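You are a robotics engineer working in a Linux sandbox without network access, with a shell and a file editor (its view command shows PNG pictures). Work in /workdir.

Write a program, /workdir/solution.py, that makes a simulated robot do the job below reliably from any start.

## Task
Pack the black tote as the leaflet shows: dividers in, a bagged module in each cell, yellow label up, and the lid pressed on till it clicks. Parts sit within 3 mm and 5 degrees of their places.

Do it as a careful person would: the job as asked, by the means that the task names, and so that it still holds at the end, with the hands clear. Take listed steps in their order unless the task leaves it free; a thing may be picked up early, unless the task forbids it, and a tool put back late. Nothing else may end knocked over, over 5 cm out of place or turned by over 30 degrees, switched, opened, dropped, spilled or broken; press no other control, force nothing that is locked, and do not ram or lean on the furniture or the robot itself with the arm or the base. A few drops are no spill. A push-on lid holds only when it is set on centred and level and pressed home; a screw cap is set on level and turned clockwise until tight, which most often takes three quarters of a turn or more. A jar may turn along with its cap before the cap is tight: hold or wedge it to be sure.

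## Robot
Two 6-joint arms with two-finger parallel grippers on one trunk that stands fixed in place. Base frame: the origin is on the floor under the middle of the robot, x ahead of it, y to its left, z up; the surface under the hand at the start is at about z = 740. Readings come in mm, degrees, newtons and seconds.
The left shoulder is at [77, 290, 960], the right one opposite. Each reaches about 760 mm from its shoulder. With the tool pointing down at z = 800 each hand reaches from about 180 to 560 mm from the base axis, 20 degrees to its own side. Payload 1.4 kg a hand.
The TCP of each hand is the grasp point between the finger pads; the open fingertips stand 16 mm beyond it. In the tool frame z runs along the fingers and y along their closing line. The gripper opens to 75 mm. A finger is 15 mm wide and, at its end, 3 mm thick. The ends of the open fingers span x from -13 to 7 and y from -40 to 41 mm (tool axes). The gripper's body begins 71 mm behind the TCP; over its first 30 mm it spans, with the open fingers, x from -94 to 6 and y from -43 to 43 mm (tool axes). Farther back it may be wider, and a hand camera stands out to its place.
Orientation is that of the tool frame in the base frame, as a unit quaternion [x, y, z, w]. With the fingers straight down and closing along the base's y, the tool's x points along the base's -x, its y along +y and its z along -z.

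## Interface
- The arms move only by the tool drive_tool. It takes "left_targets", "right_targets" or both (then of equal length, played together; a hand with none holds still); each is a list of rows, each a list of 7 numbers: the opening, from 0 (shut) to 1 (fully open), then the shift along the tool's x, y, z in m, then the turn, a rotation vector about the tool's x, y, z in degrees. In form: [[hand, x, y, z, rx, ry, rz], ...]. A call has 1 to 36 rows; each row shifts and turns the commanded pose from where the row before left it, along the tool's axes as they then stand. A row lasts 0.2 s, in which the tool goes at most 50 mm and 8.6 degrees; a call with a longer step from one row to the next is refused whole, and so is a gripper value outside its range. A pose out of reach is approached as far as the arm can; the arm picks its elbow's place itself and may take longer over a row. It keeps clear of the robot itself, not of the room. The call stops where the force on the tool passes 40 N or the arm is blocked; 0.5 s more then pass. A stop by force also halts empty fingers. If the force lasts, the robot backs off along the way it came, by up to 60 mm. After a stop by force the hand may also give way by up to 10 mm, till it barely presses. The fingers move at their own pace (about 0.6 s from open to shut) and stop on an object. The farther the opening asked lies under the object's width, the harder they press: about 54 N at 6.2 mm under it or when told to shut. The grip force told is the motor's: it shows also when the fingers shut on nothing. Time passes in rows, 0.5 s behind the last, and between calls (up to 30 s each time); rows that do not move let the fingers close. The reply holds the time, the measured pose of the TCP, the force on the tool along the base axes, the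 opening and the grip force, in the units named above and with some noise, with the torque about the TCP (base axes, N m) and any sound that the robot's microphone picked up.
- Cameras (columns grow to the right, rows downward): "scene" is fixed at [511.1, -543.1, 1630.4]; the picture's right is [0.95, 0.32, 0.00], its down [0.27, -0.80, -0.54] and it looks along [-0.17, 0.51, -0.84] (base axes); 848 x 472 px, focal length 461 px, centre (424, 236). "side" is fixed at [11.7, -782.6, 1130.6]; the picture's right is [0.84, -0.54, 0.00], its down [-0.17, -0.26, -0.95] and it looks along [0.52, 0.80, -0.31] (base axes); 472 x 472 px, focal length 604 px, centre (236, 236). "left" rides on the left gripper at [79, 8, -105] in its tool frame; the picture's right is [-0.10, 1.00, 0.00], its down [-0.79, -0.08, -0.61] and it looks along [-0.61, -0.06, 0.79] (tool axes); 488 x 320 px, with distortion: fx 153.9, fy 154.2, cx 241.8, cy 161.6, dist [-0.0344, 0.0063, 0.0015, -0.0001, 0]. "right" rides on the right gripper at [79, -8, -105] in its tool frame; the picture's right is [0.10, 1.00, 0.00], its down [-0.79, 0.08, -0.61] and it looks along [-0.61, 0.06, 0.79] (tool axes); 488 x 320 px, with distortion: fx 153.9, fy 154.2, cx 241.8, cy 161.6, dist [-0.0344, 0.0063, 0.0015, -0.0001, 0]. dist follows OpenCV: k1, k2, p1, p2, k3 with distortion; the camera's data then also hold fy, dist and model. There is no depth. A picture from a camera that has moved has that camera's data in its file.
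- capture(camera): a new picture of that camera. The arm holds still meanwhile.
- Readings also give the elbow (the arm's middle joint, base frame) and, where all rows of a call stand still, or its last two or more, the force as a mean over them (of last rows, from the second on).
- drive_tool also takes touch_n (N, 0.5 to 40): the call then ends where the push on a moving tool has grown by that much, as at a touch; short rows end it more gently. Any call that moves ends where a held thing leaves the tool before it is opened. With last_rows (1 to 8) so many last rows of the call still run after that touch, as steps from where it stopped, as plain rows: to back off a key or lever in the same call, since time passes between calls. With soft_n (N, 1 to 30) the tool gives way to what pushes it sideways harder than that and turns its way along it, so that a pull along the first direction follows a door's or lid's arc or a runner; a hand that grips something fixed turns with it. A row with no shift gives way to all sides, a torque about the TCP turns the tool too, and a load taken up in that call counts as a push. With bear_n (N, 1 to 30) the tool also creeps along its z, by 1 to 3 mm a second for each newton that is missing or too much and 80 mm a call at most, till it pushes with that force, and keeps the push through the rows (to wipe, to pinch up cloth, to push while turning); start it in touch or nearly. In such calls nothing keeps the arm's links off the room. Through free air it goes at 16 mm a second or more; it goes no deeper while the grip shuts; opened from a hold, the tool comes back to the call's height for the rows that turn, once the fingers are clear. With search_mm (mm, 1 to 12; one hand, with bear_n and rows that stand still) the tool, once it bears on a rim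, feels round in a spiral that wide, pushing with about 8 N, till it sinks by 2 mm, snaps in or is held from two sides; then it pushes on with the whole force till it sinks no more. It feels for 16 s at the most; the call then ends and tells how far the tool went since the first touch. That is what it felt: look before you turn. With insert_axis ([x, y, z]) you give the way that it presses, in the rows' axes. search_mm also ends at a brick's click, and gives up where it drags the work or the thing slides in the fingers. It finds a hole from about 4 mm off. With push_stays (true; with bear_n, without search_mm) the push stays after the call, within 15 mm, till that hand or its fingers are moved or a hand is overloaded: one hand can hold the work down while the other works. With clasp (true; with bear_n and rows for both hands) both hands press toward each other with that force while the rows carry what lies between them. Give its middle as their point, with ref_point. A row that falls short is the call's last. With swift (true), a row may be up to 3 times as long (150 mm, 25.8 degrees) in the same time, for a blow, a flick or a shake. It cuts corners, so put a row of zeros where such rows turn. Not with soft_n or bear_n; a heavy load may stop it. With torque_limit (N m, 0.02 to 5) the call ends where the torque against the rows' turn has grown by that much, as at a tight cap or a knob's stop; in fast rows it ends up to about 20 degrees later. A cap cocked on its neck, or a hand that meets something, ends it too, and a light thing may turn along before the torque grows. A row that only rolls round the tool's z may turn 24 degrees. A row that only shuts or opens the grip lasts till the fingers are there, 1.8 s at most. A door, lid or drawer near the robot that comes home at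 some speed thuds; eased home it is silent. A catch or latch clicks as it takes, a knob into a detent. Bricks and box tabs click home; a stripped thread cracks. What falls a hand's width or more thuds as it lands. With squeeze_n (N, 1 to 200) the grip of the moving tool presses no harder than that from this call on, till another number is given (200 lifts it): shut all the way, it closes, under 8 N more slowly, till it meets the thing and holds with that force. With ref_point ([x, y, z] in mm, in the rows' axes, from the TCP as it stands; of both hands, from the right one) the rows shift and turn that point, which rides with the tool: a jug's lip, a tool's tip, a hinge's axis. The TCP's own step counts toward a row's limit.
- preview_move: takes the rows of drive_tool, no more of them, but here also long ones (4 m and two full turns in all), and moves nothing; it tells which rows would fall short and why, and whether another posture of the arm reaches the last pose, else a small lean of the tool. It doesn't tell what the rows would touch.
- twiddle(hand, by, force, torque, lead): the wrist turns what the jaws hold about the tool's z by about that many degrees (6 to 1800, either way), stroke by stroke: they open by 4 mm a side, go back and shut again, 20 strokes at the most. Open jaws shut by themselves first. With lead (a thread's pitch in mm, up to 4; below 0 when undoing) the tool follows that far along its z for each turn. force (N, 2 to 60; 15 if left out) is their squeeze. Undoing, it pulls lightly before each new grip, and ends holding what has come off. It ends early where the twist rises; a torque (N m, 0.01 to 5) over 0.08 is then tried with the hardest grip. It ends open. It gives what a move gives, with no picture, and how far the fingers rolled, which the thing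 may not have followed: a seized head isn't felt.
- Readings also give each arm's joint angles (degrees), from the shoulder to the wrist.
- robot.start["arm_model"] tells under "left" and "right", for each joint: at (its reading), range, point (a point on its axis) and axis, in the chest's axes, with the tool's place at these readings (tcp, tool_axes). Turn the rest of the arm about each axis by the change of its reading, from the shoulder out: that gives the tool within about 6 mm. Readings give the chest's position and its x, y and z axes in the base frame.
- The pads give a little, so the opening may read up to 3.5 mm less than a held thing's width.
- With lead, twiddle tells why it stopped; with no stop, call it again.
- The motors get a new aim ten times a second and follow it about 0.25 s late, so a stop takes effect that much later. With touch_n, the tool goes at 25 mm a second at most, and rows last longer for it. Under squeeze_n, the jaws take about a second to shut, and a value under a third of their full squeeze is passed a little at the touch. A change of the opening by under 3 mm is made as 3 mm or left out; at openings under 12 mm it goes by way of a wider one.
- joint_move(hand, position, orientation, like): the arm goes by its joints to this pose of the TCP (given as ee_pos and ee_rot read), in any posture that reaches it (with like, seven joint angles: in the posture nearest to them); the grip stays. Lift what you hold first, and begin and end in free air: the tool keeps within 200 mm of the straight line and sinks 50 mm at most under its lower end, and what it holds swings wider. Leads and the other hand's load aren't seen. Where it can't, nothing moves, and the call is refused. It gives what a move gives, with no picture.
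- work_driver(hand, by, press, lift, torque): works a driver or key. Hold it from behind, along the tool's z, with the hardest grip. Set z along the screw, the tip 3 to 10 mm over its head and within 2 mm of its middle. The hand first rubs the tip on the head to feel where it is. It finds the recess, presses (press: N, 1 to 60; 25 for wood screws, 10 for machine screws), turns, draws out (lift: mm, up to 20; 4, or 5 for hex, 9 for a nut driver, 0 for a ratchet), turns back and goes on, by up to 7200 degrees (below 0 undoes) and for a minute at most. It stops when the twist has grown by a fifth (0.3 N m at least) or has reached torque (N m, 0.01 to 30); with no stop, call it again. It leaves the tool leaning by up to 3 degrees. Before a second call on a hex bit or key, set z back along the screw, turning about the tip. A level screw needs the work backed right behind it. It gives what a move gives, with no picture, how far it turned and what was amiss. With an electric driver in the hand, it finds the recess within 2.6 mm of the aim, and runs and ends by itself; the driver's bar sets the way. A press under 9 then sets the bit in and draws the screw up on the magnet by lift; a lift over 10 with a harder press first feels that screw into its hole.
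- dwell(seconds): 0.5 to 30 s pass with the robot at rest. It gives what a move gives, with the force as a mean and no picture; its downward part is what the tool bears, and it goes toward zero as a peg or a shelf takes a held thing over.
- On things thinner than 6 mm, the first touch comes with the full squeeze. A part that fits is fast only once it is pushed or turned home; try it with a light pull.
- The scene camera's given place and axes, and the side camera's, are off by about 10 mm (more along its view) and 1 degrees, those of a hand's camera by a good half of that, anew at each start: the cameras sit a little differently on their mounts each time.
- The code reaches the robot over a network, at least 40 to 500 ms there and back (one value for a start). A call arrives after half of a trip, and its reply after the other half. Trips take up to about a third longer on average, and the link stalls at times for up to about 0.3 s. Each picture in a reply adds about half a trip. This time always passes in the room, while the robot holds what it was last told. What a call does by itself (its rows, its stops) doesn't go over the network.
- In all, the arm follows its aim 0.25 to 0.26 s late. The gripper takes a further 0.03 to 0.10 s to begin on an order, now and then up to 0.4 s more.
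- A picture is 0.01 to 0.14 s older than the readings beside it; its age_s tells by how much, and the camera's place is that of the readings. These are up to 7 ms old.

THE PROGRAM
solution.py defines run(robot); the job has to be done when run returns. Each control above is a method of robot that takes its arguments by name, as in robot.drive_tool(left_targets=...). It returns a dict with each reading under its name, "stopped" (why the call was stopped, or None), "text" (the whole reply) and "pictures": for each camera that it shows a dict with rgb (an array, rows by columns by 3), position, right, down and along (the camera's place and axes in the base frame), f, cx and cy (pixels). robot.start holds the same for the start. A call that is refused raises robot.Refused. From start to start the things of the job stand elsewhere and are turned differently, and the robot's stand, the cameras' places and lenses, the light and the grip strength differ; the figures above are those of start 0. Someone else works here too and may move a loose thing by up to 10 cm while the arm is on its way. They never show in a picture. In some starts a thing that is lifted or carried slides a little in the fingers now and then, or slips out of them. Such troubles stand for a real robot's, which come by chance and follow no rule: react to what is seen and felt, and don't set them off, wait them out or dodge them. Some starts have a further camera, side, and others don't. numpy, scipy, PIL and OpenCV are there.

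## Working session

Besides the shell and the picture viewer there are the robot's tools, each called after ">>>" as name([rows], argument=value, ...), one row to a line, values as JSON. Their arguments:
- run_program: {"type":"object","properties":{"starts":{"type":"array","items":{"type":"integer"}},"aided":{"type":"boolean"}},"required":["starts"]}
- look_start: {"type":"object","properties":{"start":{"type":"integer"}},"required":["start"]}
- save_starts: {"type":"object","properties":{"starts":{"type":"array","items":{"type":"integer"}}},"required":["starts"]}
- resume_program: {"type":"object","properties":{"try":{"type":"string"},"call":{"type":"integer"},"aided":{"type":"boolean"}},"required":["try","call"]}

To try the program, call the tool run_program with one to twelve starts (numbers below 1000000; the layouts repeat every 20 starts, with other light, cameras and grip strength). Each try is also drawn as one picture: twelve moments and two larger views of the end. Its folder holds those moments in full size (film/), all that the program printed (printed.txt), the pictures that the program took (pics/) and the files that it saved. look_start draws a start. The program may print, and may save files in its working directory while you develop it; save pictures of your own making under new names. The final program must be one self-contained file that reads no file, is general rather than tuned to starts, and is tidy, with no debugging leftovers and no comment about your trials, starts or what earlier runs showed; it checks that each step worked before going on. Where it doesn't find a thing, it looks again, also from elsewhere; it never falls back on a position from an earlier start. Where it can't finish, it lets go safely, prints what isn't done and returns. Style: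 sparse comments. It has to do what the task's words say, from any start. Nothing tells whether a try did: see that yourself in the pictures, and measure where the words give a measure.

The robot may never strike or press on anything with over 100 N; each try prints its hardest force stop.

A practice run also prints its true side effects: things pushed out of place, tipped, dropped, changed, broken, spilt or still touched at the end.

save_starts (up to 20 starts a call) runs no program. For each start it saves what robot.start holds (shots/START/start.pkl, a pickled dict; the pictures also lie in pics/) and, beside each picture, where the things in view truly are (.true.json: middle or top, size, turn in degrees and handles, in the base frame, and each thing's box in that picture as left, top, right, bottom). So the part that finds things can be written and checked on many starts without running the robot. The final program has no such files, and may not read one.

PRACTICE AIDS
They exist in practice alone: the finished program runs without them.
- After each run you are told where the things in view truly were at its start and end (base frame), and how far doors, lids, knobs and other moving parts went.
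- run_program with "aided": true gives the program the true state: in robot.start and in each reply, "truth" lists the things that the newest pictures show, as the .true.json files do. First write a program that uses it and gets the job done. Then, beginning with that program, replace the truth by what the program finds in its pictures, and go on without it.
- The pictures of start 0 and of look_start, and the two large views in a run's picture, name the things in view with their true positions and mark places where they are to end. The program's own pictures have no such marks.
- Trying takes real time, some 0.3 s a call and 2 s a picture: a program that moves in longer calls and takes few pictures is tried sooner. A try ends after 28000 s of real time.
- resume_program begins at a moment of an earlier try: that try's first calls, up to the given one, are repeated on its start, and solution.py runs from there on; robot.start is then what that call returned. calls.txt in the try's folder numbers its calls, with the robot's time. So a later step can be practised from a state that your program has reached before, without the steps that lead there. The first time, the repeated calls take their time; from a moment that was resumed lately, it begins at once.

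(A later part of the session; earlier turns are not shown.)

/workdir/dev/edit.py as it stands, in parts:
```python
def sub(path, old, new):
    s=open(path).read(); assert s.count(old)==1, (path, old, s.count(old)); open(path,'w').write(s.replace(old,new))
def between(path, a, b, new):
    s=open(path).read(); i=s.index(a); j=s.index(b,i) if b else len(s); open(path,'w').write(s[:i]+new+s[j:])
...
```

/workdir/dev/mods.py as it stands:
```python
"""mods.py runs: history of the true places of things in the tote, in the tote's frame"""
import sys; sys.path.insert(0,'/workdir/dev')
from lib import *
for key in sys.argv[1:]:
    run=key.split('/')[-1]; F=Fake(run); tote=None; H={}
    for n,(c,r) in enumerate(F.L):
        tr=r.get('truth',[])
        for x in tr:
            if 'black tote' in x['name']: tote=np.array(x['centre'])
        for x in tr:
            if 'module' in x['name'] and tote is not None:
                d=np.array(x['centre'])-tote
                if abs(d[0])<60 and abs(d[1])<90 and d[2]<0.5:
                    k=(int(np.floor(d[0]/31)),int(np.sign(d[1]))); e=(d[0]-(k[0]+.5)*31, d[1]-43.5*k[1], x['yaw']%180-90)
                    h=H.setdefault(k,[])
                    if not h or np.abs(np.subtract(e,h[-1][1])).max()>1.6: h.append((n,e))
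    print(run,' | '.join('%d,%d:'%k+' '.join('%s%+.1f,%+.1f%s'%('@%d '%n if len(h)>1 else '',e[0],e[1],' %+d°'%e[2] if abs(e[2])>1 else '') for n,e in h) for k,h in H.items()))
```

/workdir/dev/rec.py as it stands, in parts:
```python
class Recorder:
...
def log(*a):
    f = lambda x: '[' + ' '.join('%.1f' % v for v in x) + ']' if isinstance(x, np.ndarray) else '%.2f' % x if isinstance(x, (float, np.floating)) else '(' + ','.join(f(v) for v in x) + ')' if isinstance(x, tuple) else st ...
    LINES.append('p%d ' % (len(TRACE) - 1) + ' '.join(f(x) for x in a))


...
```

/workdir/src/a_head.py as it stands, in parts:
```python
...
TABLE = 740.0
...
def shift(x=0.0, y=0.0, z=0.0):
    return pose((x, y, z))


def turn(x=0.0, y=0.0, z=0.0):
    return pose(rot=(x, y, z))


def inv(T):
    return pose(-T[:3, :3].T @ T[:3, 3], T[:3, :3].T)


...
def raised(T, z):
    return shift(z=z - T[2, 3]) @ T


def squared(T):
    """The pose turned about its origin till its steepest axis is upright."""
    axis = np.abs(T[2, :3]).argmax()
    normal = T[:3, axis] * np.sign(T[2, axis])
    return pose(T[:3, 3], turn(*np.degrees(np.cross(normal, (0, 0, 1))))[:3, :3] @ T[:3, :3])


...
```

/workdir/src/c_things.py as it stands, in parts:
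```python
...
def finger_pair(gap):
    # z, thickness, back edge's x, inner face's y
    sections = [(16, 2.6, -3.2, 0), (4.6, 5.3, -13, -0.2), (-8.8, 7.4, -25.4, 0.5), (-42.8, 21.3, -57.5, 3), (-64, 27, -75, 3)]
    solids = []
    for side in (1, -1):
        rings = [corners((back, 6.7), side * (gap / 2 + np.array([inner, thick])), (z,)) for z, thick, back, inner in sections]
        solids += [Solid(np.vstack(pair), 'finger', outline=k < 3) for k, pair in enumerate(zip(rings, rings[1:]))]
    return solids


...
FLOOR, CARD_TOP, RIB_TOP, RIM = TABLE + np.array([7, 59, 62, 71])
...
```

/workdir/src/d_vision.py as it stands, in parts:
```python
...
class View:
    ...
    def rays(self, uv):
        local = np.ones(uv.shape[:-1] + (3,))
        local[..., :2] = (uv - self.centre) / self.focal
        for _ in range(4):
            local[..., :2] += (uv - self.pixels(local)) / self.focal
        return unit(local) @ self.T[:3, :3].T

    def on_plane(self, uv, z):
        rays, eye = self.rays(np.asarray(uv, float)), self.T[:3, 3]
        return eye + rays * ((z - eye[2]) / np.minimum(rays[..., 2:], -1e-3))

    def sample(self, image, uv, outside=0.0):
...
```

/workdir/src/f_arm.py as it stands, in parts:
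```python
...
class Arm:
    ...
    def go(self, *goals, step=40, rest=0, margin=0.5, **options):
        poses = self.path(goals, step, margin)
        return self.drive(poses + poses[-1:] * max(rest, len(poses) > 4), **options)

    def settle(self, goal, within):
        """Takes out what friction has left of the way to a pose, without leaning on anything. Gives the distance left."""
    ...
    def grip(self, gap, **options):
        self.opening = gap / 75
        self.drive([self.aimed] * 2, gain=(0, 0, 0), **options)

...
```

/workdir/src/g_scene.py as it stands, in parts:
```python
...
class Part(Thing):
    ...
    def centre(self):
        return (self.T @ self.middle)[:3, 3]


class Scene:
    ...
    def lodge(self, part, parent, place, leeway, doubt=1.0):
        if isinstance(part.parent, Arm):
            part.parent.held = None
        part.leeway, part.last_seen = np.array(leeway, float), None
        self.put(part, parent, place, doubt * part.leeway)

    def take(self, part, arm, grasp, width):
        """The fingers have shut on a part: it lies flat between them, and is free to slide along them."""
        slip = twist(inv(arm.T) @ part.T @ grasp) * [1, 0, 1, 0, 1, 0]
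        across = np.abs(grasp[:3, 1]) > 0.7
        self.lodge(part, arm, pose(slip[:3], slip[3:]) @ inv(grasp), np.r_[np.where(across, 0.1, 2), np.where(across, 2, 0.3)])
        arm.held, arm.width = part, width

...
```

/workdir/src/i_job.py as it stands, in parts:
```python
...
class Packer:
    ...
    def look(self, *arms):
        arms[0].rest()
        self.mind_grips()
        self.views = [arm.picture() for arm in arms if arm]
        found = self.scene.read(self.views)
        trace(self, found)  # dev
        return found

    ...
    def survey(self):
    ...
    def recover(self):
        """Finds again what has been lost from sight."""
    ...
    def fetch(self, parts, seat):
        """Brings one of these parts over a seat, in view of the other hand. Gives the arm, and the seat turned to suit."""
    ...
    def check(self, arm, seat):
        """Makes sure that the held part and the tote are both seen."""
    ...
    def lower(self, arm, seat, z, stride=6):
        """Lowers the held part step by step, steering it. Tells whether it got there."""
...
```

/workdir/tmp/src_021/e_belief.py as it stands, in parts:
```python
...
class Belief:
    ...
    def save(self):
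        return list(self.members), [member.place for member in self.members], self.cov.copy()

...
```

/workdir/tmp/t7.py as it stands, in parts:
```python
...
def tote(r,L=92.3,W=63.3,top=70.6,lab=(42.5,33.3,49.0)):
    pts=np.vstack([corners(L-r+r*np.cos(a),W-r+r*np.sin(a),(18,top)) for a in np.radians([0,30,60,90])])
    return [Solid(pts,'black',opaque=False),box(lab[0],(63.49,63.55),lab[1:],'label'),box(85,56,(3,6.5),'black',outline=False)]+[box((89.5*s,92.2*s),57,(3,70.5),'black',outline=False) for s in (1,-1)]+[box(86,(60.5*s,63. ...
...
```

View /workdir/tmp/a.png

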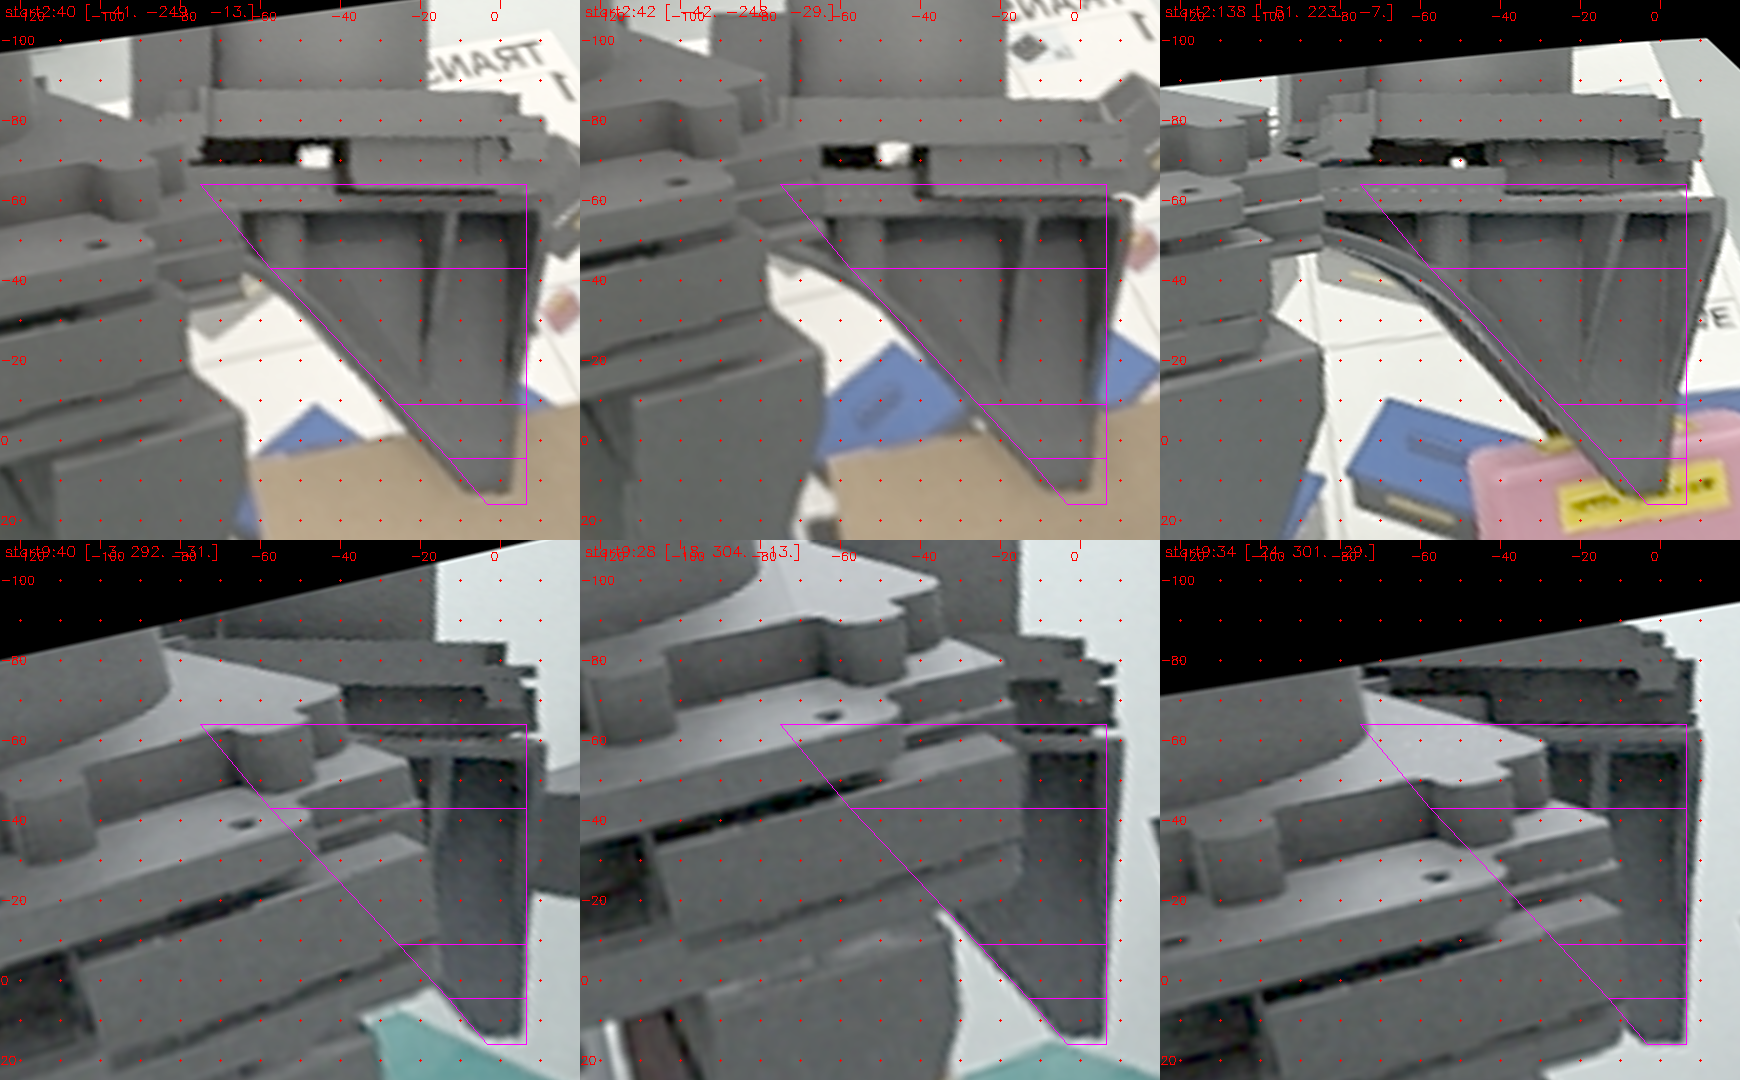

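```bash
cd /workdir && for r in 9 37 6; do echo == $r; grep -n "plan\|SETBACK\|PLACED\|release" runs/024_start$r/log.txt | sed -n '12,200p' | cut -c1-170 | grep -v "PLACED long\|release 748.00 .*long" | head -60; done
```

```text
== 9
150:p49 plan module 16.89 (left,[13.0 0.0 61.5],[0.0 30.0 0.0])
183:p61 release 767.00 [-0.1 -0.3 20.4 0.0 -0.3 -0.0] [1.3 0.2 -1.6] 3.70
185:p63 PLACED module (114,119) [-1.5 0.8 0.0 -0.1 -0.0 -2.5]
187:p63 plan module 6.62 (right,[-25.0 0.0 60.3],[-61.6 0.0 169.1])
213:p71 SETBACK the module does not go in
214:p71 plan module 5.88 (right,[-24.0 -0.1 59.4],[-60.2 -0.1 169.6])
239:p77 SETBACK the module does not go in
240:p77 plan module 5.88 (right,[-24.0 -0.1 59.2],[-60.2 -0.1 169.6])
264:p83 SETBACK the module does not go in
265:p83 plan module 5.76 (right,[-23.9 -0.1 59.1],[60.2 0.1 -169.6])
286:p89 SETBACK the module does not go in
287:p89 plan module 5.80 (right,[-24.0 -0.1 59.0],[60.3 0.1 -169.6])
311:p95 SETBACK the module does not go in
312:p95 plan module 5.76 (right,[-24.0 -0.1 58.9],[60.4 0.1 -169.6])
336:p101 SETBACK the module does not go in
337:p101 plan module 4.82 (right,[-24.0 -0.1 58.9],[60.4 0.1 -169.5])
359:p107 SETBACK the module does not go in
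360:p107 plan module 5.84 (right,[-24.0 -0.1 58.8],[60.4 0.1 -169.5])
383:p113 SETBACK the module does not go in
384:p113 plan module 4.87 (right,[-24.0 -0.0 58.8],[60.4 0.2 -169.5])
405:p119 SETBACK the module does not go in
406:p119 plan module 3.93 (right,[-24.0 -0.0 58.7],[60.6 0.2 -169.4])
427:p125 SETBACK the module does not go in
428:p125 plan module 3.89 (right,[-24.1 -0.0 58.6],[60.7 0.2 -169.4])
448:p131 SETBACK the module does not go in
449:p131 plan module 3.90 (right,[-24.1 -0.0 58.6],[60.8 0.2 -169.3])
505:p149 release 761.00 [2.2 -2.3 18.4 -0.5 -0.4 0.0] [-0.5 1.4 8.3] 4.37
508:p151 PLACED module (75,79) [0.6 -2.4 0.0 0.1 0.0 -0.5]
510:p151 plan module 3.69 (right,[-25.0 0.0 61.4],[0.0 -50.0 0.0])
550:p165 release 757.00 [-0.0 -0.5 12.4 -0.0 -0.1 0.3] [-0.2 0.9 -0.1] 6.03
552:p167 PLACED module (43,45) [0.0 -0.9 0.1 0.1 0.0 0.2]
554:p167 plan module 2.48 (right,[-13.0 0.0 62.3],[0.0 -43.0 0.0])
583:p177 release 769.00 [0.1 0.4 21.3 0.0 0.1 -0.1] [0.1 -0.4 -0.8] 3.65
585:p179 PLACED module (38,39) [0.5 0.7 0.1 -0.0 0.0 0.2]
587:p179 plan module 6.28 (right,[13.0 0.0 58.6],[0.0 -66.0 0.0])
611:p189 release 769.00 [-0.2 0.2 21.0 -0.1 0.1 -0.0] [0.1 -1.1 0.2] 3.00
613:p191 PLACED module (46,47) [-0.1 -1.3 -0.1 -0.2 -0.0 -0.1]
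615:p191 plan module 4.11 (right,[-25.0 0.0 61.4],[0.0 -50.0 0.0])
658:p205 release 758.00 [0.2 -0.1 11.8 -0.0 0.1 0.1] [-0.9 0.0 -1.1] 5.17
660:p207 PLACED module (51,54) [1.6 2.0 0.0 -0.1 0.0 -0.1]
662:p207 plan module 2.51 (right,[13.0 -0.0 62.1],[-31.3 0.0 177.3])
692:p219 release 757.00 [0.6 0.6 8.6 0.0 0.1 0.1] [-2.5 -0.5 -1.0] 1.98
694:p221 PLACED module (81,81) [-0.0 -0.7 -0.0 -0.1 -0.0 0.1]
696:p221 plan module 2.08 (right,[0.0 0.0 62.0],[0.0 -0.0 180.0])
727:p233 release 768.00 [-0.2 -0.6 21.0 0.1 -0.1 0.0] [-0.4 0.9 0.2] 4.40
729:p235 PLACED module (57,60) [-0.4 -3.5 0.0 0.1 -0.0 0.0]
731:p235 plan lid 0.96 (left,[0.0 0.0 34.3],[0.0 -28.0 0.0])
== 37
115:p41 plan long divider 21.18 (left,[-28.0 0.0 49.4],[0.0 -50.0 0.0])
156:p53 release 748.00 [0.1 -0.4 1.6 -0.0 -0.0 0.0] [-1.3 0.4 0.6] 5.53
160:p55 plan module 38.93 (right,[-25.0 0.0 60.2],[0.0 -58.0 0.0])
189:p65 release 770.00 [0.5 0.3 21.3 -6.6 -0.0 -0.0] [-1.2 0.8 -0.2] 1.09
191:p67 PLACED module (48,52) [0.5 -2.6 -0.0 -0.1 -0.0 -0.4]
193:p67 plan module 12.66 (right,[-25.0 0.0 60.2],[0.0 -58.0 0.0])
224:p77 release 771.00 [0.3 0.2 23.7 0.1 -0.2 -0.2] [0.1 0.2 0.1] 1.56
226:p79 PLACED module (37,41) [0.1 1.3 0.1 -0.0 -0.0 -0.0]
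228:p79 plan module 5.01 (right,[0.0 0.0 61.4],[0.0 -50.0 0.0])
253:p89 release 768.00 [0.7 0.1 22.7 0.2 0.0 -0.1] [0.5 0.3 -1.0] 4.13
255:p91 PLACED module (73,76) [0.8 0.0 0.1 -0.1 0.0 -0.6]
257:p91 plan module 2.12 (right,[25.0 0.0 62.3],[0.0 10.0 0.0])
313:p109 release 769.00 [0.9 1.0 23.2 0.1 -0.0 -0.1] [3.1 1.0 -1.0] 5.65
315:p111 PLACED module (90,90) [0.9 1.2 0.0 0.0 0.0 0.4]
317:p111 plan module 39.81 (right,[0.0 0.0 60.3],[-61.6 0.0 169.1])
340:p119 SETBACK the module does not go in
341:p119 plan module 33.75 (right,[0.6 -0.0 60.2],[-61.6 0.0 169.1])
362:p125 SETBACK the module does not go in
363:p125 plan module 33.84 (right,[0.7 0.0 60.3],[-61.5 0.0 169.1])
381:p131 SETBACK the module does not go in
382:p131 plan module 33.90 (right,[0.9 -0.0 60.3],[-61.3 0.0 169.2])
402:p137 SETBACK the module does not go in
403:p137 plan module 34.91 (right,[0.8 -0.0 60.1],[-61.2 -0.0 169.2])
427:p145 SETBACK the module does not go in
428:p145 plan module 34.76 (right,[0.8 -0.0 60.2],[-61.1 0.0 169.2])
448:p151 SETBACK the module does not go in
449:p151 plan module 34.75 (right,[0.7 -0.0 60.2],[-61.1 -0.0 169.2])
469:p157 SETBACK the module does not go in
470:p157 plan module 33.79 (right,[0.9 -0.0 60.1],[-60.9 -0.0 169.2])
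489:p163 SETBACK the module does not go in
490:p163 plan module 33.80 (right,[0.9 -0.0 60.0],[-61.0 -0.0 169.2])
515:p171 SETBACK the module does not go in
516:p171 plan module 32.85 (right,[1.1 -0.0 59.9],[-61.0 -0.1 169.2])
547:p181 release 765.00 [-0.2 -0.9 15.7 -6.9 -0.3 -0.1] [4.0 0.1 -0.6] 1.82
549:p183 PLACED module (80,88) [-0.4 -1.3 0.0 -0.0 -0.0 -0.2]
551:p183 plan module 7.30 (right,[0.0 0.0 60.2],[0.0 -58.0 0.0])
591:p195 release 761.00 [0.2 0.7 13.6 -0.0 0.1 0.0] [-2.2 -0.6 -0.2] 4.12
593:p197 PLACED module (30,32) [0.8 1.0 0.0 0.0 0.0 -0.1]
595:p197 plan module 11.38 (right,[0.0 0.0 62.3],[0.0 -43.0 0.0])
634:p211 release 761.00 [-0.3 -0.7 15.3 -0.1 0.2 0.1] [1.7 0.4 -1.0] 5.54
636:p213 PLACED module (71,77) [0.7 -1.3 0.1 0.0 0.0 -0.1]
638:p213 plan module 12.05 (right,[0.0 0.0 60.2],[0.0 -58.0 0.0])
677:p227 release 770.00 [-0.1 -0.0 21.4 0.1 -0.2 -0.3] [1.9 0.3 -0.1] 2.35
679:p229 PLACED module (17,19) [-0.2 -1.6 0.0 0.0 -0.0 0.1]
681:p229 plan lid 2.58 (right,[0.0 0.0 32.4],[0.0 -50.0 0.0])
== 6
140:p45 plan module 7.05 (left,[-13.0 0.0 58.6],[98.0 -0.0 151.0])
171:p55 release 770.00 [0.6 -0.3 23.2 0.2 0.1 0.1] [0.8 -0.1 0.2] 3.81
175:p57 PLACED module (48,49) [0.6 -1.8 -0.0 -0.1 0.0 0.2]
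177:p57 plan module 4.31 (right,[-25.0 0.0 61.4],[0.0 -50.0 0.0])
209:p67 release 758.00 [-0.6 0.3 11.1 0.2 0.1 -0.2] [-1.2 -0.7 -0.3] 4.04
211:p69 PLACED module (59,63) [0.7 -0.2 0.1 -0.1 0.0 -0.3]
213:p69 plan module 2.48 (right,[-13.0 0.0 62.3],[0.0 -43.0 0.0])
241:p79 release 757.00 [0.0 -0.4 10.9 0.1 -0.1 0.1] [-1.9 0.0 0.3] 4.59
243:p81 PLACED module (83,87) [0.5 -0.1 0.0 0.1 0.0 -0.2]
245:p81 plan module 3.61 (right,[0.0 0.0 62.9],[54.1 -0.0 171.7])
274:p91 release 768.00 [-0.2 -0.1 19.5 -0.1 -0.1 0.1] [-0.3 0.5 0.3] 2.45
276:p93 PLACED module (68,80) [-0.8 0.5 0.1 0.1 -0.0 -0.9]
278:p93 plan module 6.92 (right,[0.0 0.0 60.3],[0.0 40.0 0.0])
334:p111 release 769.00 [-0.4 -1.3 18.8 -0.1 -0.0 0.2] [2.5 0.4 -0.7] 1.10
336:p113 PLACED module (110,124) [0.0 -2.1 0.1 0.0 0.0 -0.1]
338:p113 plan module 4.26 (right,[0.0 0.0 62.3],[66.0 -0.0 167.5])
364:p123 release 758.00 [-0.7 0.1 10.7 0.2 0.2 0.0] [1.0 0.9 -0.1] 3.28
366:p125 PLACED module (82,82) [-1.2 -0.3 0.1 -0.0 -0.0 0.0]
368:p125 plan module 4.83 (right,[0.0 0.0 62.1],[-31.3 0.0 177.3])
394:p135 release 758.00 [-0.3 0.2 10.2 -0.0 0.1 -0.0] [-0.4 -0.1 0.8] 3.15
396:p137 PLACED module (102,110) [0.6 0.9 -0.0 -0.0 0.0 0.7]
398:p137 plan module 8.30 (right,[0.0 0.0 63.3],[31.3 -0.0 177.3])
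437:p151 release 766.00 [0.4 1.0 20.5 0.1 0.0 -0.0] [-0.5 -1.9 -1.1] 5.79
439:p153 PLACED module (66,83) [-1.4 1.4 0.0 -0.0 -0.0 0.3]
441:p153 plan lid 0.98 (left,[0.0 0.0 34.3],[43.5 -0.0 174.7])
```

```bash
cd /workdir && python3 dev/mods.py runs/024_* runs/020_* 2>&1 | cut -c1-330; python3 dev/drops.py runs/024_* runs/020_* runs/019_* 2>&1 | cut -c1-220
```

```text
024_start14 
024_start2 1,1:-0.5,+0.5 | 0,1:-0.5,+0.5 | -1,1:-0.5,-0.5 | -2,1:-0.5,+0.5 | 1,-1:-0.5,-1.5 | 0,-1:+0.5,-0.5 | -1,-1:-0.5,-0.5 | -2,-1:-0.5,-1.5
024_start37 1,1:-0.5,+1.5 | 0,1:-1.5,+0.5 | -1,1:-0.5,+0.5 | -2,1:+1.5,-0.5 | 1,-1:-0.5,-1.5 | 0,-1:-0.5,+2.5 | -1,-1:+0.5,+0.5 | -2,-1:+0.5,-0.5
024_start48 1,1:-0.5,+0.5 | 0,1:-0.5,+1.5 | -1,1:+0.5,+0.5 | -2,1:-1.5,+1.5 | 1,-1:-3.5,-1.5 | 0,-1:+0.5,-1.5 | -1,-1:-0.5,-0.5 | -2,-1:+0.5,-0.5
024_start6 1,1:-0.5,+0.5 | 0,1:-0.5,+0.5 | -1,1:+0.5,+0.5 | -2,1:+0.5,+0.5 | 1,-1:-2.5,-0.5 | 0,-1:-0.5,+0.5 | -1,-1:-0.5,+0.5 | -2,-1:+1.5,+0.5
024_start9 1,1:-1.5,-1.5 -3° | 0,1:+2.5,+0.5 -2° | -1,1:+0.5,+0.5 | -2,1:-0.5,+0.5 | 1,-1:-1.5,-0.5 | 0,-1:-2.5,+2.5 | -1,-1:+0.5,-0.5 | -2,-1:+3.5,-0.5
020_start168 1,1:-2.5,-0.5 | 0,1:+0.5,+0.5 | -1,1:-0.5,+0.5 | -2,1:+1.5,+1.5 | 1,-1:-2.5,-0.5
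020_start17 1,1:@317 +3.5,+0.5 @738 +1.5,+2.5 | 0,1:-0.5,-0.5 | -1,1:+0.5,+0.5 | -2,1:-1.5,+1.5 | 1,-1:@535 -0.5,+1.5 +2° @911 -0.5,-0.5 +3° @914 -0.5,+1.5 +4° | 0,-1:+0.5,+1.5 | -1,-1:+1.5,-0.5 | -2,-1:+3.5,+0.5
020_start28 1,1:-1.5,-2.5 | 0,1:+0.5,+0.5 | -1,1:@403 -1.5,-1.5 @434 +0.5,-1.5
020_start41 1,1:-1.5,+1.5
start48 129 r [ 46.5 -43.5] esterr [0.9 1. ] at release [-1.5 -1.5] h 21.0 tilt 1.0 drop [-2.  0.] end [-3.5 -1.5] end esterr [0.9 1.1] (105, 122)
start9 205 r [ 15.5 -43.5] esterr [ 1.6 -1.6] at release [-1.5  1.5] h 12.0 tilt 0.0 drop [-1.  1.] end [-2.5  2.5] end esterr [ 0.5 -1.2] (51, 54)
start9 233 r [-46.5 -43.5] esterr [-0.4  0. ] at release [ 1.5 -0.5] h 21.0 tilt 1.0 drop [2. 0.] end [ 3.5 -0.5] end esterr [ 0.6 -0.2] (57, 60)
start17 63 r [46.5 43.5] esterr [-0.3 -0.4] at release [-1.5  0.5] h 18.0 tilt 7.0 drop [5. 0.] end [3.5 0.5] end esterr [ 2.4 -0.2] (42, 49)
start17 163 r [-46.5 -43.5] esterr [-0.9 -0.4] at release [ 1.5 -0.5] h 19.0 tilt 3.0 drop [2. 1.] end [3.5 0.5] end esterr [ 0.2 -0.1] (27, 30)
start28 57 l [46.5 43.5] esterr [0.5 2.5] at release [-1.5 -2.5] h 15.0 tilt 1.0 drop [0. 0.] end [-1.5 -2.5] end esterr [1.  1.3] (73, 73)
inner 28 (outward +) esterr, at release, drop, end, end esterr
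 mean [ 0.14  0.16 -0.04  0.18 -0.11 -0.14 -0.14  0.04  0.13  0.15 12.07] 
 std  [0.52 0.95 0.73 1.   0.41 0.64 0.89 0.98 0.42 0.6  4.21]
outer 29 (outward +) esterr, at release, drop, end, end esterr
 mean [ 0.3  -0.02 -1.09  0.5   0.21 -0.07 -0.88  0.43  0.47 -0.12 19.93] 
 std  [0.94 0.83 1.27 0.91 1.67 0.58 1.54 1.01 1.05 0.6  2.08]
```

```bash
cd /workdir && cat dev/rec.py dev/edit.py build.sh final.sh && python3 - <<'E'
import pickle
L=pickle.load(open('/workdir/runs/024_start2/log.pkl','rb'))
for c,r in L[400:404]:
    print(c[0], [ (k) for k in r.keys()][:30]); print([x for x in r.get('truth',[]) if 'module' in x['name']][:2])
E
```

```text
class Recorder:
    def __init__(self, robot):
        self.robot, self.start, self.Refused = robot, robot.start, robot.Refused
        self.log, self.base = [('start', robot.start)], 0

    def __getattr__(self, name):
        def call(**kw):
            reply = getattr(self.robot, name)(**kw)
            self.log.append(((name, kw), reply))
            if name != 'capture':
                extra = [l for l in reply['text'].split('\n') if not l.startswith(('t:', 'left_', 'right_', 'chest', 'stops so far')) and 'joints allow' not in l]
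                if extra: log('   TEXT', len(self.log) - 1, ' | '.join(extra)[:300])
            return reply
        return call

    def save(self):
        import pickle
        pickle.dump(self.log, open('log.pkl', 'wb'))
        pickle.dump(TRACE, open('trace.pkl', 'wb'))
        open('log.txt', 'w').write('\n'.join(LINES) + '\n')


LINES, TRACE = [], []


def log(*a):
    f = lambda x: '[' + ' '.join('%.1f' % v for v in x) + ']' if isinstance(x, np.ndarray) else '%.2f' % x if isinstance(x, (float, np.floating)) else '(' + ','.join(f(v) for v in x) + ')' if isinstance(x, tuple) else str(x)
    LINES.append('p%d ' % (len(TRACE) - 1) + ' '.join(f(x) for x in a))


def trace(job, found, again=False):
    sc = job.scene
    if again: del TRACE[-len(job.views):]
    for k, view in enumerate(job.views):
        arm = view.camera.parent
        TRACE.append(dict(call=len(job.robot.log) - len(job.views) + k, hand=arm.hand,
                          arms={a.hand: (a.camera.place, a.offsets.place, a.sag.place, a.shoulder.place, a.slack.copy()) for a in sc.arms},
                          things=[(sc.all.index(t), t.T, getattr(t.parent, 'hand', None), tuple(map(int, found[t]))) for t in sc.known]))


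SNAPS = {}


def registry(sc):
    return sc.all + [x for a in sc.arms for x in (a, a.shoulder, a.offsets, a.sag, a.camera)] + [None]


def snapshot(job):
    import pickle
    sc = job.scene; R = registry(sc)
    reply = job.robot.dwell(seconds=0.5)
    for a in sc.arms: a.note(reply)
    n = job.robot.base + len(job.robot.log) - 1
    SNAPS[n] = dict(things={i: (x.place, R.index(x.parent) if hasattr(x, 'parent') else None, getattr(x, 'leeway', None)) for i, x in enumerate(R) if hasattr(x, 'place')},
                    members=[R.index(m) for m in sc.belief.members], cov=sc.belief.cov.copy(), watcher=R.index(job.watcher), t=reply['t'],
                    arms=[(a.opening, R.index(a.held), a.slack.copy(), a.aimed, a.width) for a in sc.arms], seen={i: x.last_seen for i, x in enumerate(R) if hasattr(x, 'last_seen')})
    log('SNAP', n, reply['t'])
    pickle.dump(SNAPS, open('snaps.pkl', 'wb'))


def resumed(robot, run):
    """A Packer in the state that an earlier try had at this moment."""
    import pickle
    now = robot.start
    n, S = min(pickle.load(open(f'/workdir/runs/{run}/snaps.pkl', 'rb')).items(), key=lambda kv: abs(kv[1]['t'] - now['t']))
    robot.start = pickle.load(open(f'/workdir/runs/{run}/log.pkl', 'rb'))[0][1]
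    robot.log = [('start', robot.start), (('dwell', {}), now)]; robot.base = n - 1
    job = Packer(robot); sc = job.scene; R = registry(sc)
    for a in sc.arms: a.note(now)
    for i, (place, parent, leeway) in S['things'].items():
        R[i].place = place
        if parent is not None: R[i].parent, R[i].leeway = R[parent], leeway
    sc.belief.members, sc.belief.cov, job.watcher = [R[i] for i in S['members']], S['cov'], R[S['watcher']]
    for a, (o, h, s, aimed, *w) in zip(sc.arms, S['arms']): a.opening, a.held, a.slack, a.solved, a.aimed, a.width = o, R[h], s, None, aimed, (w or [0])[0]
    for i, x in S.get('seen', {}).items(): R[i].last_seen = x
    return job
def sub(path, old, new):
    s=open(path).read(); assert s.count(old)==1, (path, old, s.count(old)); open(path,'w').write(s.replace(old,new))
def between(path, a, b, new):
    s=open(path).read(); i=s.index(a); j=s.index(b,i) if b else len(s); open(path,'w').write(s[:i]+new+s[j:])
J,G,H,F,E,D='src/i_job.py','src/g_scene.py','src/h_planning.py','src/f_arm.py','src/e_belief.py','src/d_vision.py'
#!/bin/bash
cd /workdir; cat src/*.py > solution.py
if [ -n "$1" ]; then cat dev/rec.py "$@" >> solution.py; fi
python3 -c "import solution"
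#!/bin/bash
cd /workdir; cat src/*.py | grep -v '# dev$' | python3 -c "
import re,sys
sys.stdout.write(re.sub(r'\n{4,}', '\n\n\n', sys.stdin.read()))" > solution.py
python3 -c "import solution"; python3 -m pyflakes solution.py 2>/dev/null; wc -l solution.py
drive_tool ['stopped', 'text', 't', 'left_ee_pos', 'left_ee_rot', 'left_force', 'left_mean force', 'left_wrist_torque', 'left_finger_gap', 'left_finger_force', 'left_joint angles', 'left_elbow', 'right_ee_pos', 'right_ee_rot', 'right_force', 'right_mean force', 'right_wrist_torque', 'right_finger_gap', 'right_finger_force', 'right_joint angles', 'right_elbow', "right joints allow a turn about the tool's z of", 'chest position', 'chest axes', 'truth', 'pictures']
[{'name': 'bagged module', 'centre': [526.0, 74.0, 776.0], 'size': [78.0, 21.0, 58.0], 'yaw': -90.0, 'tilt': 0, 'foot_top_z': [747.0, 805.0]}, {'name': 'bagged module', 'centre': [495.0, 74.0, 776.0], 'size': [78.0, 21.0, 58.0], 'yaw': -90.0, 'tilt': 0, 'foot_top_z': [747.0, 805.0]}]
drive_tool ['stopped', 'text', 't', 'left_ee_pos', 'left_ee_rot', 'left_force', 'left_wrist_torque', 'left_finger_gap', 'left_finger_force', 'left_joint angles', 'left_elbow', 'right_ee_pos', 'right_ee_rot', 'right_force', 'right_wrist_torque', 'right_finger_gap', 'right_finger_force', 'right_joint angles', 'right_elbow', "left joints allow a turn about the tool's z of", 'chest position', 'chest axes', 'truth', 'pictures']
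[{'name': 'bagged module', 'centre': [526.0, 74.0, 776.0], 'size': [78.0, 21.0, 58.0], 'yaw': -90.0, 'tilt': 0, 'foot_top_z': [747.0, 805.0]}, {'name': 'bagged module', 'centre': [495.0, 74.0, 776.0], 'size': [78.0, 21.0, 58.0], 'yaw': -90.0, 'tilt': 0, 'foot_top_z': [747.0, 805.0]}]
dwell ['stopped', 'text', 't', 'left_ee_pos', 'left_ee_rot', 'left_force', 'left_mean force', 'left_wrist_torque', 'left_finger_gap', 'left_finger_force', 'left_joint angles', 'left_elbow', 'right_ee_pos', 'right_ee_rot', 'right_force', 'right_mean force', 'right_wrist_torque', 'right_finger_gap', 'right_finger_force', 'right_joint angles', 'right_elbow', 'chest position', 'chest axes', 'truth', 'pictures']
[{'name': 'bagged module', 'centre': [526.0, 74.0, 776.0], 'size': [78.0, 21.0, 58.0], 'yaw': -90.0, 'tilt': 0, 'foot_top_z': [747.0, 805.0]}, {'name': 'bagged module', 'centre': [495.0, 74.0, 776.0], 'size': [78.0, 21.0, 58.0], 'yaw': -90.0, 'tilt': 0, 'foot_top_z': [747.0, 805.0]}]
capture ['stopped', 'text', 'taken', 'truth', 'pictures']
[{'name': 'bagged module', 'centre': [526.0, 74.0, 776.0], 'size': [78.0, 21.0, 58.0], 'yaw': -90.0, 'tilt': 0, 'foot_top_z': [747.0, 805.0]}, {'name': 'bagged module', 'centre': [495.0, 74.0, 776.0], 'size': [78.0, 21.0, 58.0], 'yaw': -90.0, 'tilt': 0, 'foot_top_z': [747.0, 805.0]}]
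```

```bash
cd /workdir && cp -r src tmp/src_024 && PYTHONPATH=dev python3 - <<'E'
from edit import *
sub('src/c_things.py',"(-42.8, 21.3, -57.5, 3), (-64, 27, -75, 3)]","(-42.8, 21.3, -57.5, 3), (-52, 24, -94, 3), (-68, 27, -94, 3)]")
E
cat > dev/m_drop.py <<'E'


def run(robot):
    robot = Recorder(robot)
    job = Packer(robot); sc = job.scene
    rng = np.random.default_rng(1)
    def true(near):
        m = [x for x in arm.reply['truth'] if 'module' in x['name']]
        x = min(m, key=lambda x: np.linalg.norm(np.subtract(x['centre'], near)))
        return np.r_[x['centre'], x['yaw'] % 180 - 90, x.get('tilt', 0)]
    try:
        job.survey()
        seat0 = shift(z=FLOOR - TABLE)
        arm, seat = job.fetch(sc.modules, seat0)
        part = arm.held
        job.check(arm, seat)
        job.lower(arm, seat, FLOOR + 30)
        grasp = inv(part.place)
        plan = [(h, lean, soft) for h in (6, 11, 16, 21) for lean in (0, 0, 1, -1, 2, -2, 3.5, -3.5) for soft in (0, 1)]
        rng.shuffle(plan := np.array(plan))
        for h, lean, soft in plan:
            place = sc.tote.T @ seat @ shift(0, rng.uniform(-2, 2), h) @ turn(x=lean)
            arm.go(place @ inv(part.place), step=10)
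            arm.settle(place @ inv(part.place), 0.8)
            if soft:
                arm.grip(0, squeeze_n=4)
            job.look(arm, job.watcher)
            est = part.T; a = true(part.centre)
            arm.grip(24)
            b = true(part.centre)
            up = est[:3, 2]
            log('DROP', h, soft, np.degrees(up[:2]), 'est', part.centre, 'before', a, 'after', b)
            print('DROP', h, soft, *np.degrees(up[:2]).round(2), *(est[:3, 3]).round(2), *a, *b)
            if b[4] > 5:
                break
            arm.opening = 36 / 75
            off = b[:2] - a[:2] + part.centre[:2]
            stand = raised(squared(est), FLOOR); stand[:2, 3] = off
            sc.lodge(part, sc.tote, inv(sc.tote.T) @ stand, part.play)
            arm.grip(36)
            arm.go(part.T @ grasp, step=8)
            arm.settle(part.T @ grasp, 1.0)
            arm.grip(0, squeeze_n=40)
            sc.take(part, arm, grasp, 21)
    except Exception as e:
        import traceback
        print(repr(e)[:200]); log(traceback.format_exc()[-900:])
    robot.save()
E
./build.sh dev/m_drop.py
```

```text
(no output)
```

>>> run_program(starts=[2], aided=true)

```text
start 2: the program ran to its end; ended at 95 s after 49 calls; force stops 0; side effects: none; picture: runs/025_start2/film.png
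truly, at the start (base frame, mm): short divider middle [327.0, 318.0, 772.0], turned -83.0 degrees; long divider middle [366.0, 323.0, 772.0], turned -83.0 degrees; long divider middle [401.0, 328.0, 772.0], turned -83.0 degrees; long divider middle [437.0, 333.0, 772.0], turned -83.0 degrees; bagged module middle [305.0, -208.0, 774.0], turned -94.0 degrees; bagged module middle [358.0, -211.0, 774.0], turned -94.0 degrees; bagged module middle [412.0, -215.0, 774.0], turned -94.0 degrees; bagged module middle [466.0, -219.0, 774.0], turned -94.0 degrees; bagged module middle [297.0, -311.0, 774.0], turned -94.0 degrees; bagged module middle [351.0, -315.0, 774.0], turned -94.0 degrees; bagged module middle [405.0, -319.0, 774.0], turned -94.0 degrees; bagged module middle [459.0, -323.0, 774.0], turned -94.0 degrees; blue lid middle [319.0, 90.0, 758.0], turned 89.0 degrees; divider holder middle [382.0, 326.0, 751.0], turned -83.0 degrees; black tote middle [480.0, 30.0, 777.0], turned -90.0 degrees; bag holder middle [382.0, -265.0, 747.0], turned -94.0 degrees
truly, at the end (base frame, mm): short divider middle [327.0, 318.0, 772.0], turned -83.0 degrees; long divider middle [366.0, 323.0, 772.0], turned -83.0 degrees; long divider middle [401.0, 328.0, 772.0], turned -83.0 degrees; long divider middle [437.0, 333.0, 772.0], turned -83.0 degrees; bagged module middle [304.0, -208.0, 774.0], turned -94.0 degrees; bagged module middle [358.0, -211.0, 774.0], turned -94.0 degrees; bagged module middle [412.0, -215.0, 774.0], turned -94.0 degrees; bagged module middle [465.0, -216.0, 774.0], turned -94.0 degrees; bagged module middle [297.0, -311.0, 774.0], turned -94.0 degrees; bagged module middle [351.0, -315.0, 774.0], turned -94.0 degrees; bagged module middle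 [405.0, -319.0, 774.0], turned -94.0 degrees; bagged module middle [459.0, -323.0, 774.0], turned -94.0 degrees; blue lid middle [319.0, 90.0, 758.0], turned 89.0 degrees; bag holder middle [382.0, -265.0, 747.0], turned -94.0 degrees; divider holder middle [382.0, 326.0, 751.0], turned -83.0 degrees; black tote middle [480.0, 30.0, 777.0], turned -90.0 degrees
Setback('the module slipped out')
```

```bash
cd /workdir && tail -8 runs/025_start2/log.txt | cut -c1-200; PYTHONPATH=dev python3 - <<'E'
from edit import *
sub('dev/m_drop.py',"""        arm, seat = job.fetch(sc.modules, seat0)
""","""        for _ in range(4):
            try:
                job.recover()
                arm, seat = job.fetch(sc.modules, seat0)
                break
            except Setback as e:
                print(e)
""")
E
./build.sh dev/m_drop.py
```

```text
    ~~~~~~~~~^^^^^^^^^^^^^^^^^^^^^^^^^^^^^^^^^^^^^^^^^^^^^^^^^^^^^^^^^^^^^^^^^^^^^^^^^^^^^^^^^^^^^^^^^^^^^^^^^^^^^^^^^
  File "solution.py", line 1322, in move
    self.mind_grips()
    ~~~~~~~~~~~~~~~^^
  File "solution.py", line 1318, in mind_grips
    raise Setback(f'the {part.name} slipped out')
<run_path>.Setback: the module slipped out
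```

>>> run_program(starts=[42], aided=true)

```text
start 42: the program ran to its end; ended at 114 s after 73 calls; force stops 0; side effects: none; picture: runs/026_start42/film.png
truly, at the start (base frame, mm): short divider middle [327.0, 318.0, 772.0], turned -82.0 degrees; long divider middle [366.0, 323.0, 772.0], turned -82.0 degrees; long divider middle [401.0, 328.0, 772.0], turned -82.0 degrees; long divider middle [437.0, 333.0, 772.0], turned -82.0 degrees; bagged module middle [305.0, -207.0, 774.0], turned -94.0 degrees; bagged module middle [358.0, -211.0, 774.0], turned -94.0 degrees; bagged module middle [412.0, -215.0, 774.0], turned -94.0 degrees; bagged module middle [466.0, -219.0, 774.0], turned -94.0 degrees; bagged module middle [297.0, -311.0, 774.0], turned -94.0 degrees; bagged module middle [351.0, -315.0, 774.0], turned -94.0 degrees; bagged module middle [405.0, -319.0, 774.0], turned -94.0 degrees; bagged module middle [459.0, -323.0, 774.0], turned -94.0 degrees; blue lid middle [319.0, 90.0, 758.0], turned 89.0 degrees; divider holder middle [382.0, 326.0, 751.0], turned -82.0 degrees; black tote middle [480.0, 30.0, 777.0], turned -90.0 degrees; bag holder middle [382.0, -265.0, 747.0], turned -94.0 degrees
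truly, at the end (base frame, mm): short divider middle [327.0, 318.0, 772.0], turned -82.0 degrees; long divider middle [366.0, 323.0, 772.0], turned -82.0 degrees; long divider middle [401.0, 328.0, 772.0], turned -82.0 degrees; long divider middle [437.0, 333.0, 772.0], turned -82.0 degrees; bagged module middle [305.0, -207.0, 774.0], turned -94.0 degrees; bagged module middle [358.0, -211.0, 774.0], turned -94.0 degrees; bagged module middle [412.0, -215.0, 774.0], turned -94.0 degrees; bagged module middle [500.0, 34.0, 757.0], turned -83.0 degrees; bagged module middle [297.0, -311.0, 774.0], turned -94.0 degrees; bagged module middle [351.0, -315.0, 774.0], turned -94.0 degrees; bagged module middle [405.0, -319.0, 774.0], turned -94.0 degrees; bagged module middle [459.0, -323.0, 774.0], turned -94.0 degrees; blue lid middle [319.0, 90.0, 758.0], turned 89.0 degrees; black tote middle [480.0, 30.0, 777.0], turned -90.0 degrees; tote leaflet middle [700.0, 25.0, 873.0], turned -102.0 degrees; divider holder middle [382.0, 326.0, 751.0], turned -82.0 degrees
DROP 21.0 1.0 3.67 0.04 480.14 31.17 768.59 480.0 30.0 797.0 0.0 3.0 500.0 34.0 757.0 7.0 90.0
```

```bash
cd /workdir && PYTHONPATH=dev python3 - <<'E'
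from edit import *
between('dev/m_drop.py',"        plan = [(h","        for h, lean, soft in plan","""        plan = [(h, lean, soft) for h in (6, 11, 16, 21) for lean in (0, 0, 0.6, -0.6, 1.2, -1.2, 2, -2, 3.5, -3.5) for soft in (0, 1)]
        plan.sort(key=lambda p: p[0] * abs(p[1]) + 0.1 * p[0])
""")
E
./build.sh dev/m_drop.py
```

```text
(no output)
```

>>> run_program(starts=[42], aided=true)

```text
start 42: the program ran to its end; ended at 355 s after 310 calls; force stops 0; side effects: none; picture: runs/027_start42/film.png
truly, at the start (base frame, mm): short divider middle [327.0, 318.0, 772.0], turned -82.0 degrees; long divider middle [366.0, 323.0, 772.0], turned -82.0 degrees; long divider middle [401.0, 328.0, 772.0], turned -82.0 degrees; long divider middle [437.0, 333.0, 772.0], turned -82.0 degrees; bagged module middle [305.0, -207.0, 774.0], turned -94.0 degrees; bagged module middle [358.0, -211.0, 774.0], turned -94.0 degrees; bagged module middle [412.0, -215.0, 774.0], turned -94.0 degrees; bagged module middle [466.0, -219.0, 774.0], turned -94.0 degrees; bagged module middle [297.0, -311.0, 774.0], turned -94.0 degrees; bagged module middle [351.0, -315.0, 774.0], turned -94.0 degrees; bagged module middle [405.0, -319.0, 774.0], turned -94.0 degrees; bagged module middle [459.0, -323.0, 774.0], turned -94.0 degrees; blue lid middle [319.0, 90.0, 758.0], turned 89.0 degrees; divider holder middle [382.0, 326.0, 751.0], turned -82.0 degrees; black tote middle [480.0, 30.0, 777.0], turned -90.0 degrees; bag holder middle [382.0, -265.0, 747.0], turned -94.0 degrees
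truly, at the end (base frame, mm): short divider middle [327.0, 318.0, 772.0], turned -82.0 degrees; long divider middle [366.0, 323.0, 772.0], turned -82.0 degrees; long divider middle [401.0, 328.0, 772.0], turned -82.0 degrees; long divider middle [437.0, 333.0, 772.0], turned -82.0 degrees; bagged module middle [305.0, -207.0, 774.0], turned -94.0 degrees; bagged module middle [358.0, -211.0, 774.0], turned -94.0 degrees; bagged module middle [412.0, -215.0, 774.0], turned -94.0 degrees; bagged module middle [497.0, 29.0, 757.0], turned -95.0 degrees; bagged module middle [297.0, -311.0, 774.0], turned -94.0 degrees; bagged module middle [351.0, -315.0, 774.0], turned -94.0 degrees; bagged module middle [405.0, -319.0, 774.0], turned -94.0 degrees; bagged module middle [459.0, -323.0, 774.0], turned -94.0 degrees; blue lid middle [319.0, 90.0, 758.0], turned 89.0 degrees; black tote middle [480.0, 30.0, 777.0], turned -90.0 degrees; tote leaflet middle [700.0, 25.0, 873.0], turned -102.0 degrees; divider holder middle [382.0, 326.0, 751.0], turned -82.0 degrees
DROP 6 0 0.0 0.02 481.9 30.98 752.99 479.0 30.0 781.0 0.0 0.0 481.0 32.0 776.0 2.0 0.0
DROP 6 1 0.05 -0.3 480.89 30.64 754.36 478.0 30.0 783.0 1.0 1.0 479.0 28.0 776.0 -2.0 0.0
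DROP 6 0 0.07 -0.06 484.73 29.48 752.9 482.0 29.0 781.0 0.0 0.0 484.0 30.0 776.0 1.0 3.0
DROP 6 1 -0.01 0.09 481.6 31.28 755.69 479.0 30.0 784.0 0.0 0.0 480.0 31.0 776.0 0.0 0.0
DROP 11 0 -0.06 -0.23 483.87 30.07 758.97 481.0 29.0 787.0 0.0 0.0 484.0 23.0 776.0 5.0 0.0
DROP 11 1 -0.17 -0.41 482.8 26.69 759.55 480.0 26.0 788.0 -1.0 0.0 480.0 27.0 776.0 -4.0 0.0
DROP 11 0 -0.09 -0.41 482.61 29.1 759.61 480.0 28.0 788.0 0.0 0.0 480.0 32.0 776.0 1.0 0.0
DROP 11 1 -0.04 -0.28 483.7 29.1 757.68 481.0 29.0 786.0 0.0 1.0 485.0 28.0 776.0 0.0 3.0
DROP 16 0 0.16 -0.1 482.57 31.21 762.75 480.0 31.0 791.0 0.0 0.0 480.0 28.0 776.0 0.0 0.0
DROP 16 1 0.2 -0.0 483.72 29.94 760.02 481.0 30.0 788.0 0.0 1.0 483.0 27.0 776.0 -3.0 0.0
DROP 16 0 -0.3 -0.31 483.45 29.3 764.53 480.0 29.0 793.0 -1.0 0.0 481.0 29.0 776.0 -10.0 0.0
DROP 16 1 0.01 -0.08 483.01 28.5 764.73 480.0 28.0 793.0 0.0 0.0 480.0 27.0 776.0 -1.0 0.0
DROP 21 0 -0.29 -0.11 485.09 28.62 769.58 482.0 28.0 798.0 -1.0 0.0 480.0 41.0 776.0 5.0 0.0
DROP 21 1 -0.34 -0.21 481.86 30.29 768.35 479.0 30.0 797.0 -1.0 0.0 479.0 30.0 776.0 -1.0 0.0
DROP 21 0 -0.03 -0.16 484.85 30.66 768.77 482.0 31.0 797.0 0.0 0.0 497.0 29.0 757.0 -5.0 90.0
```

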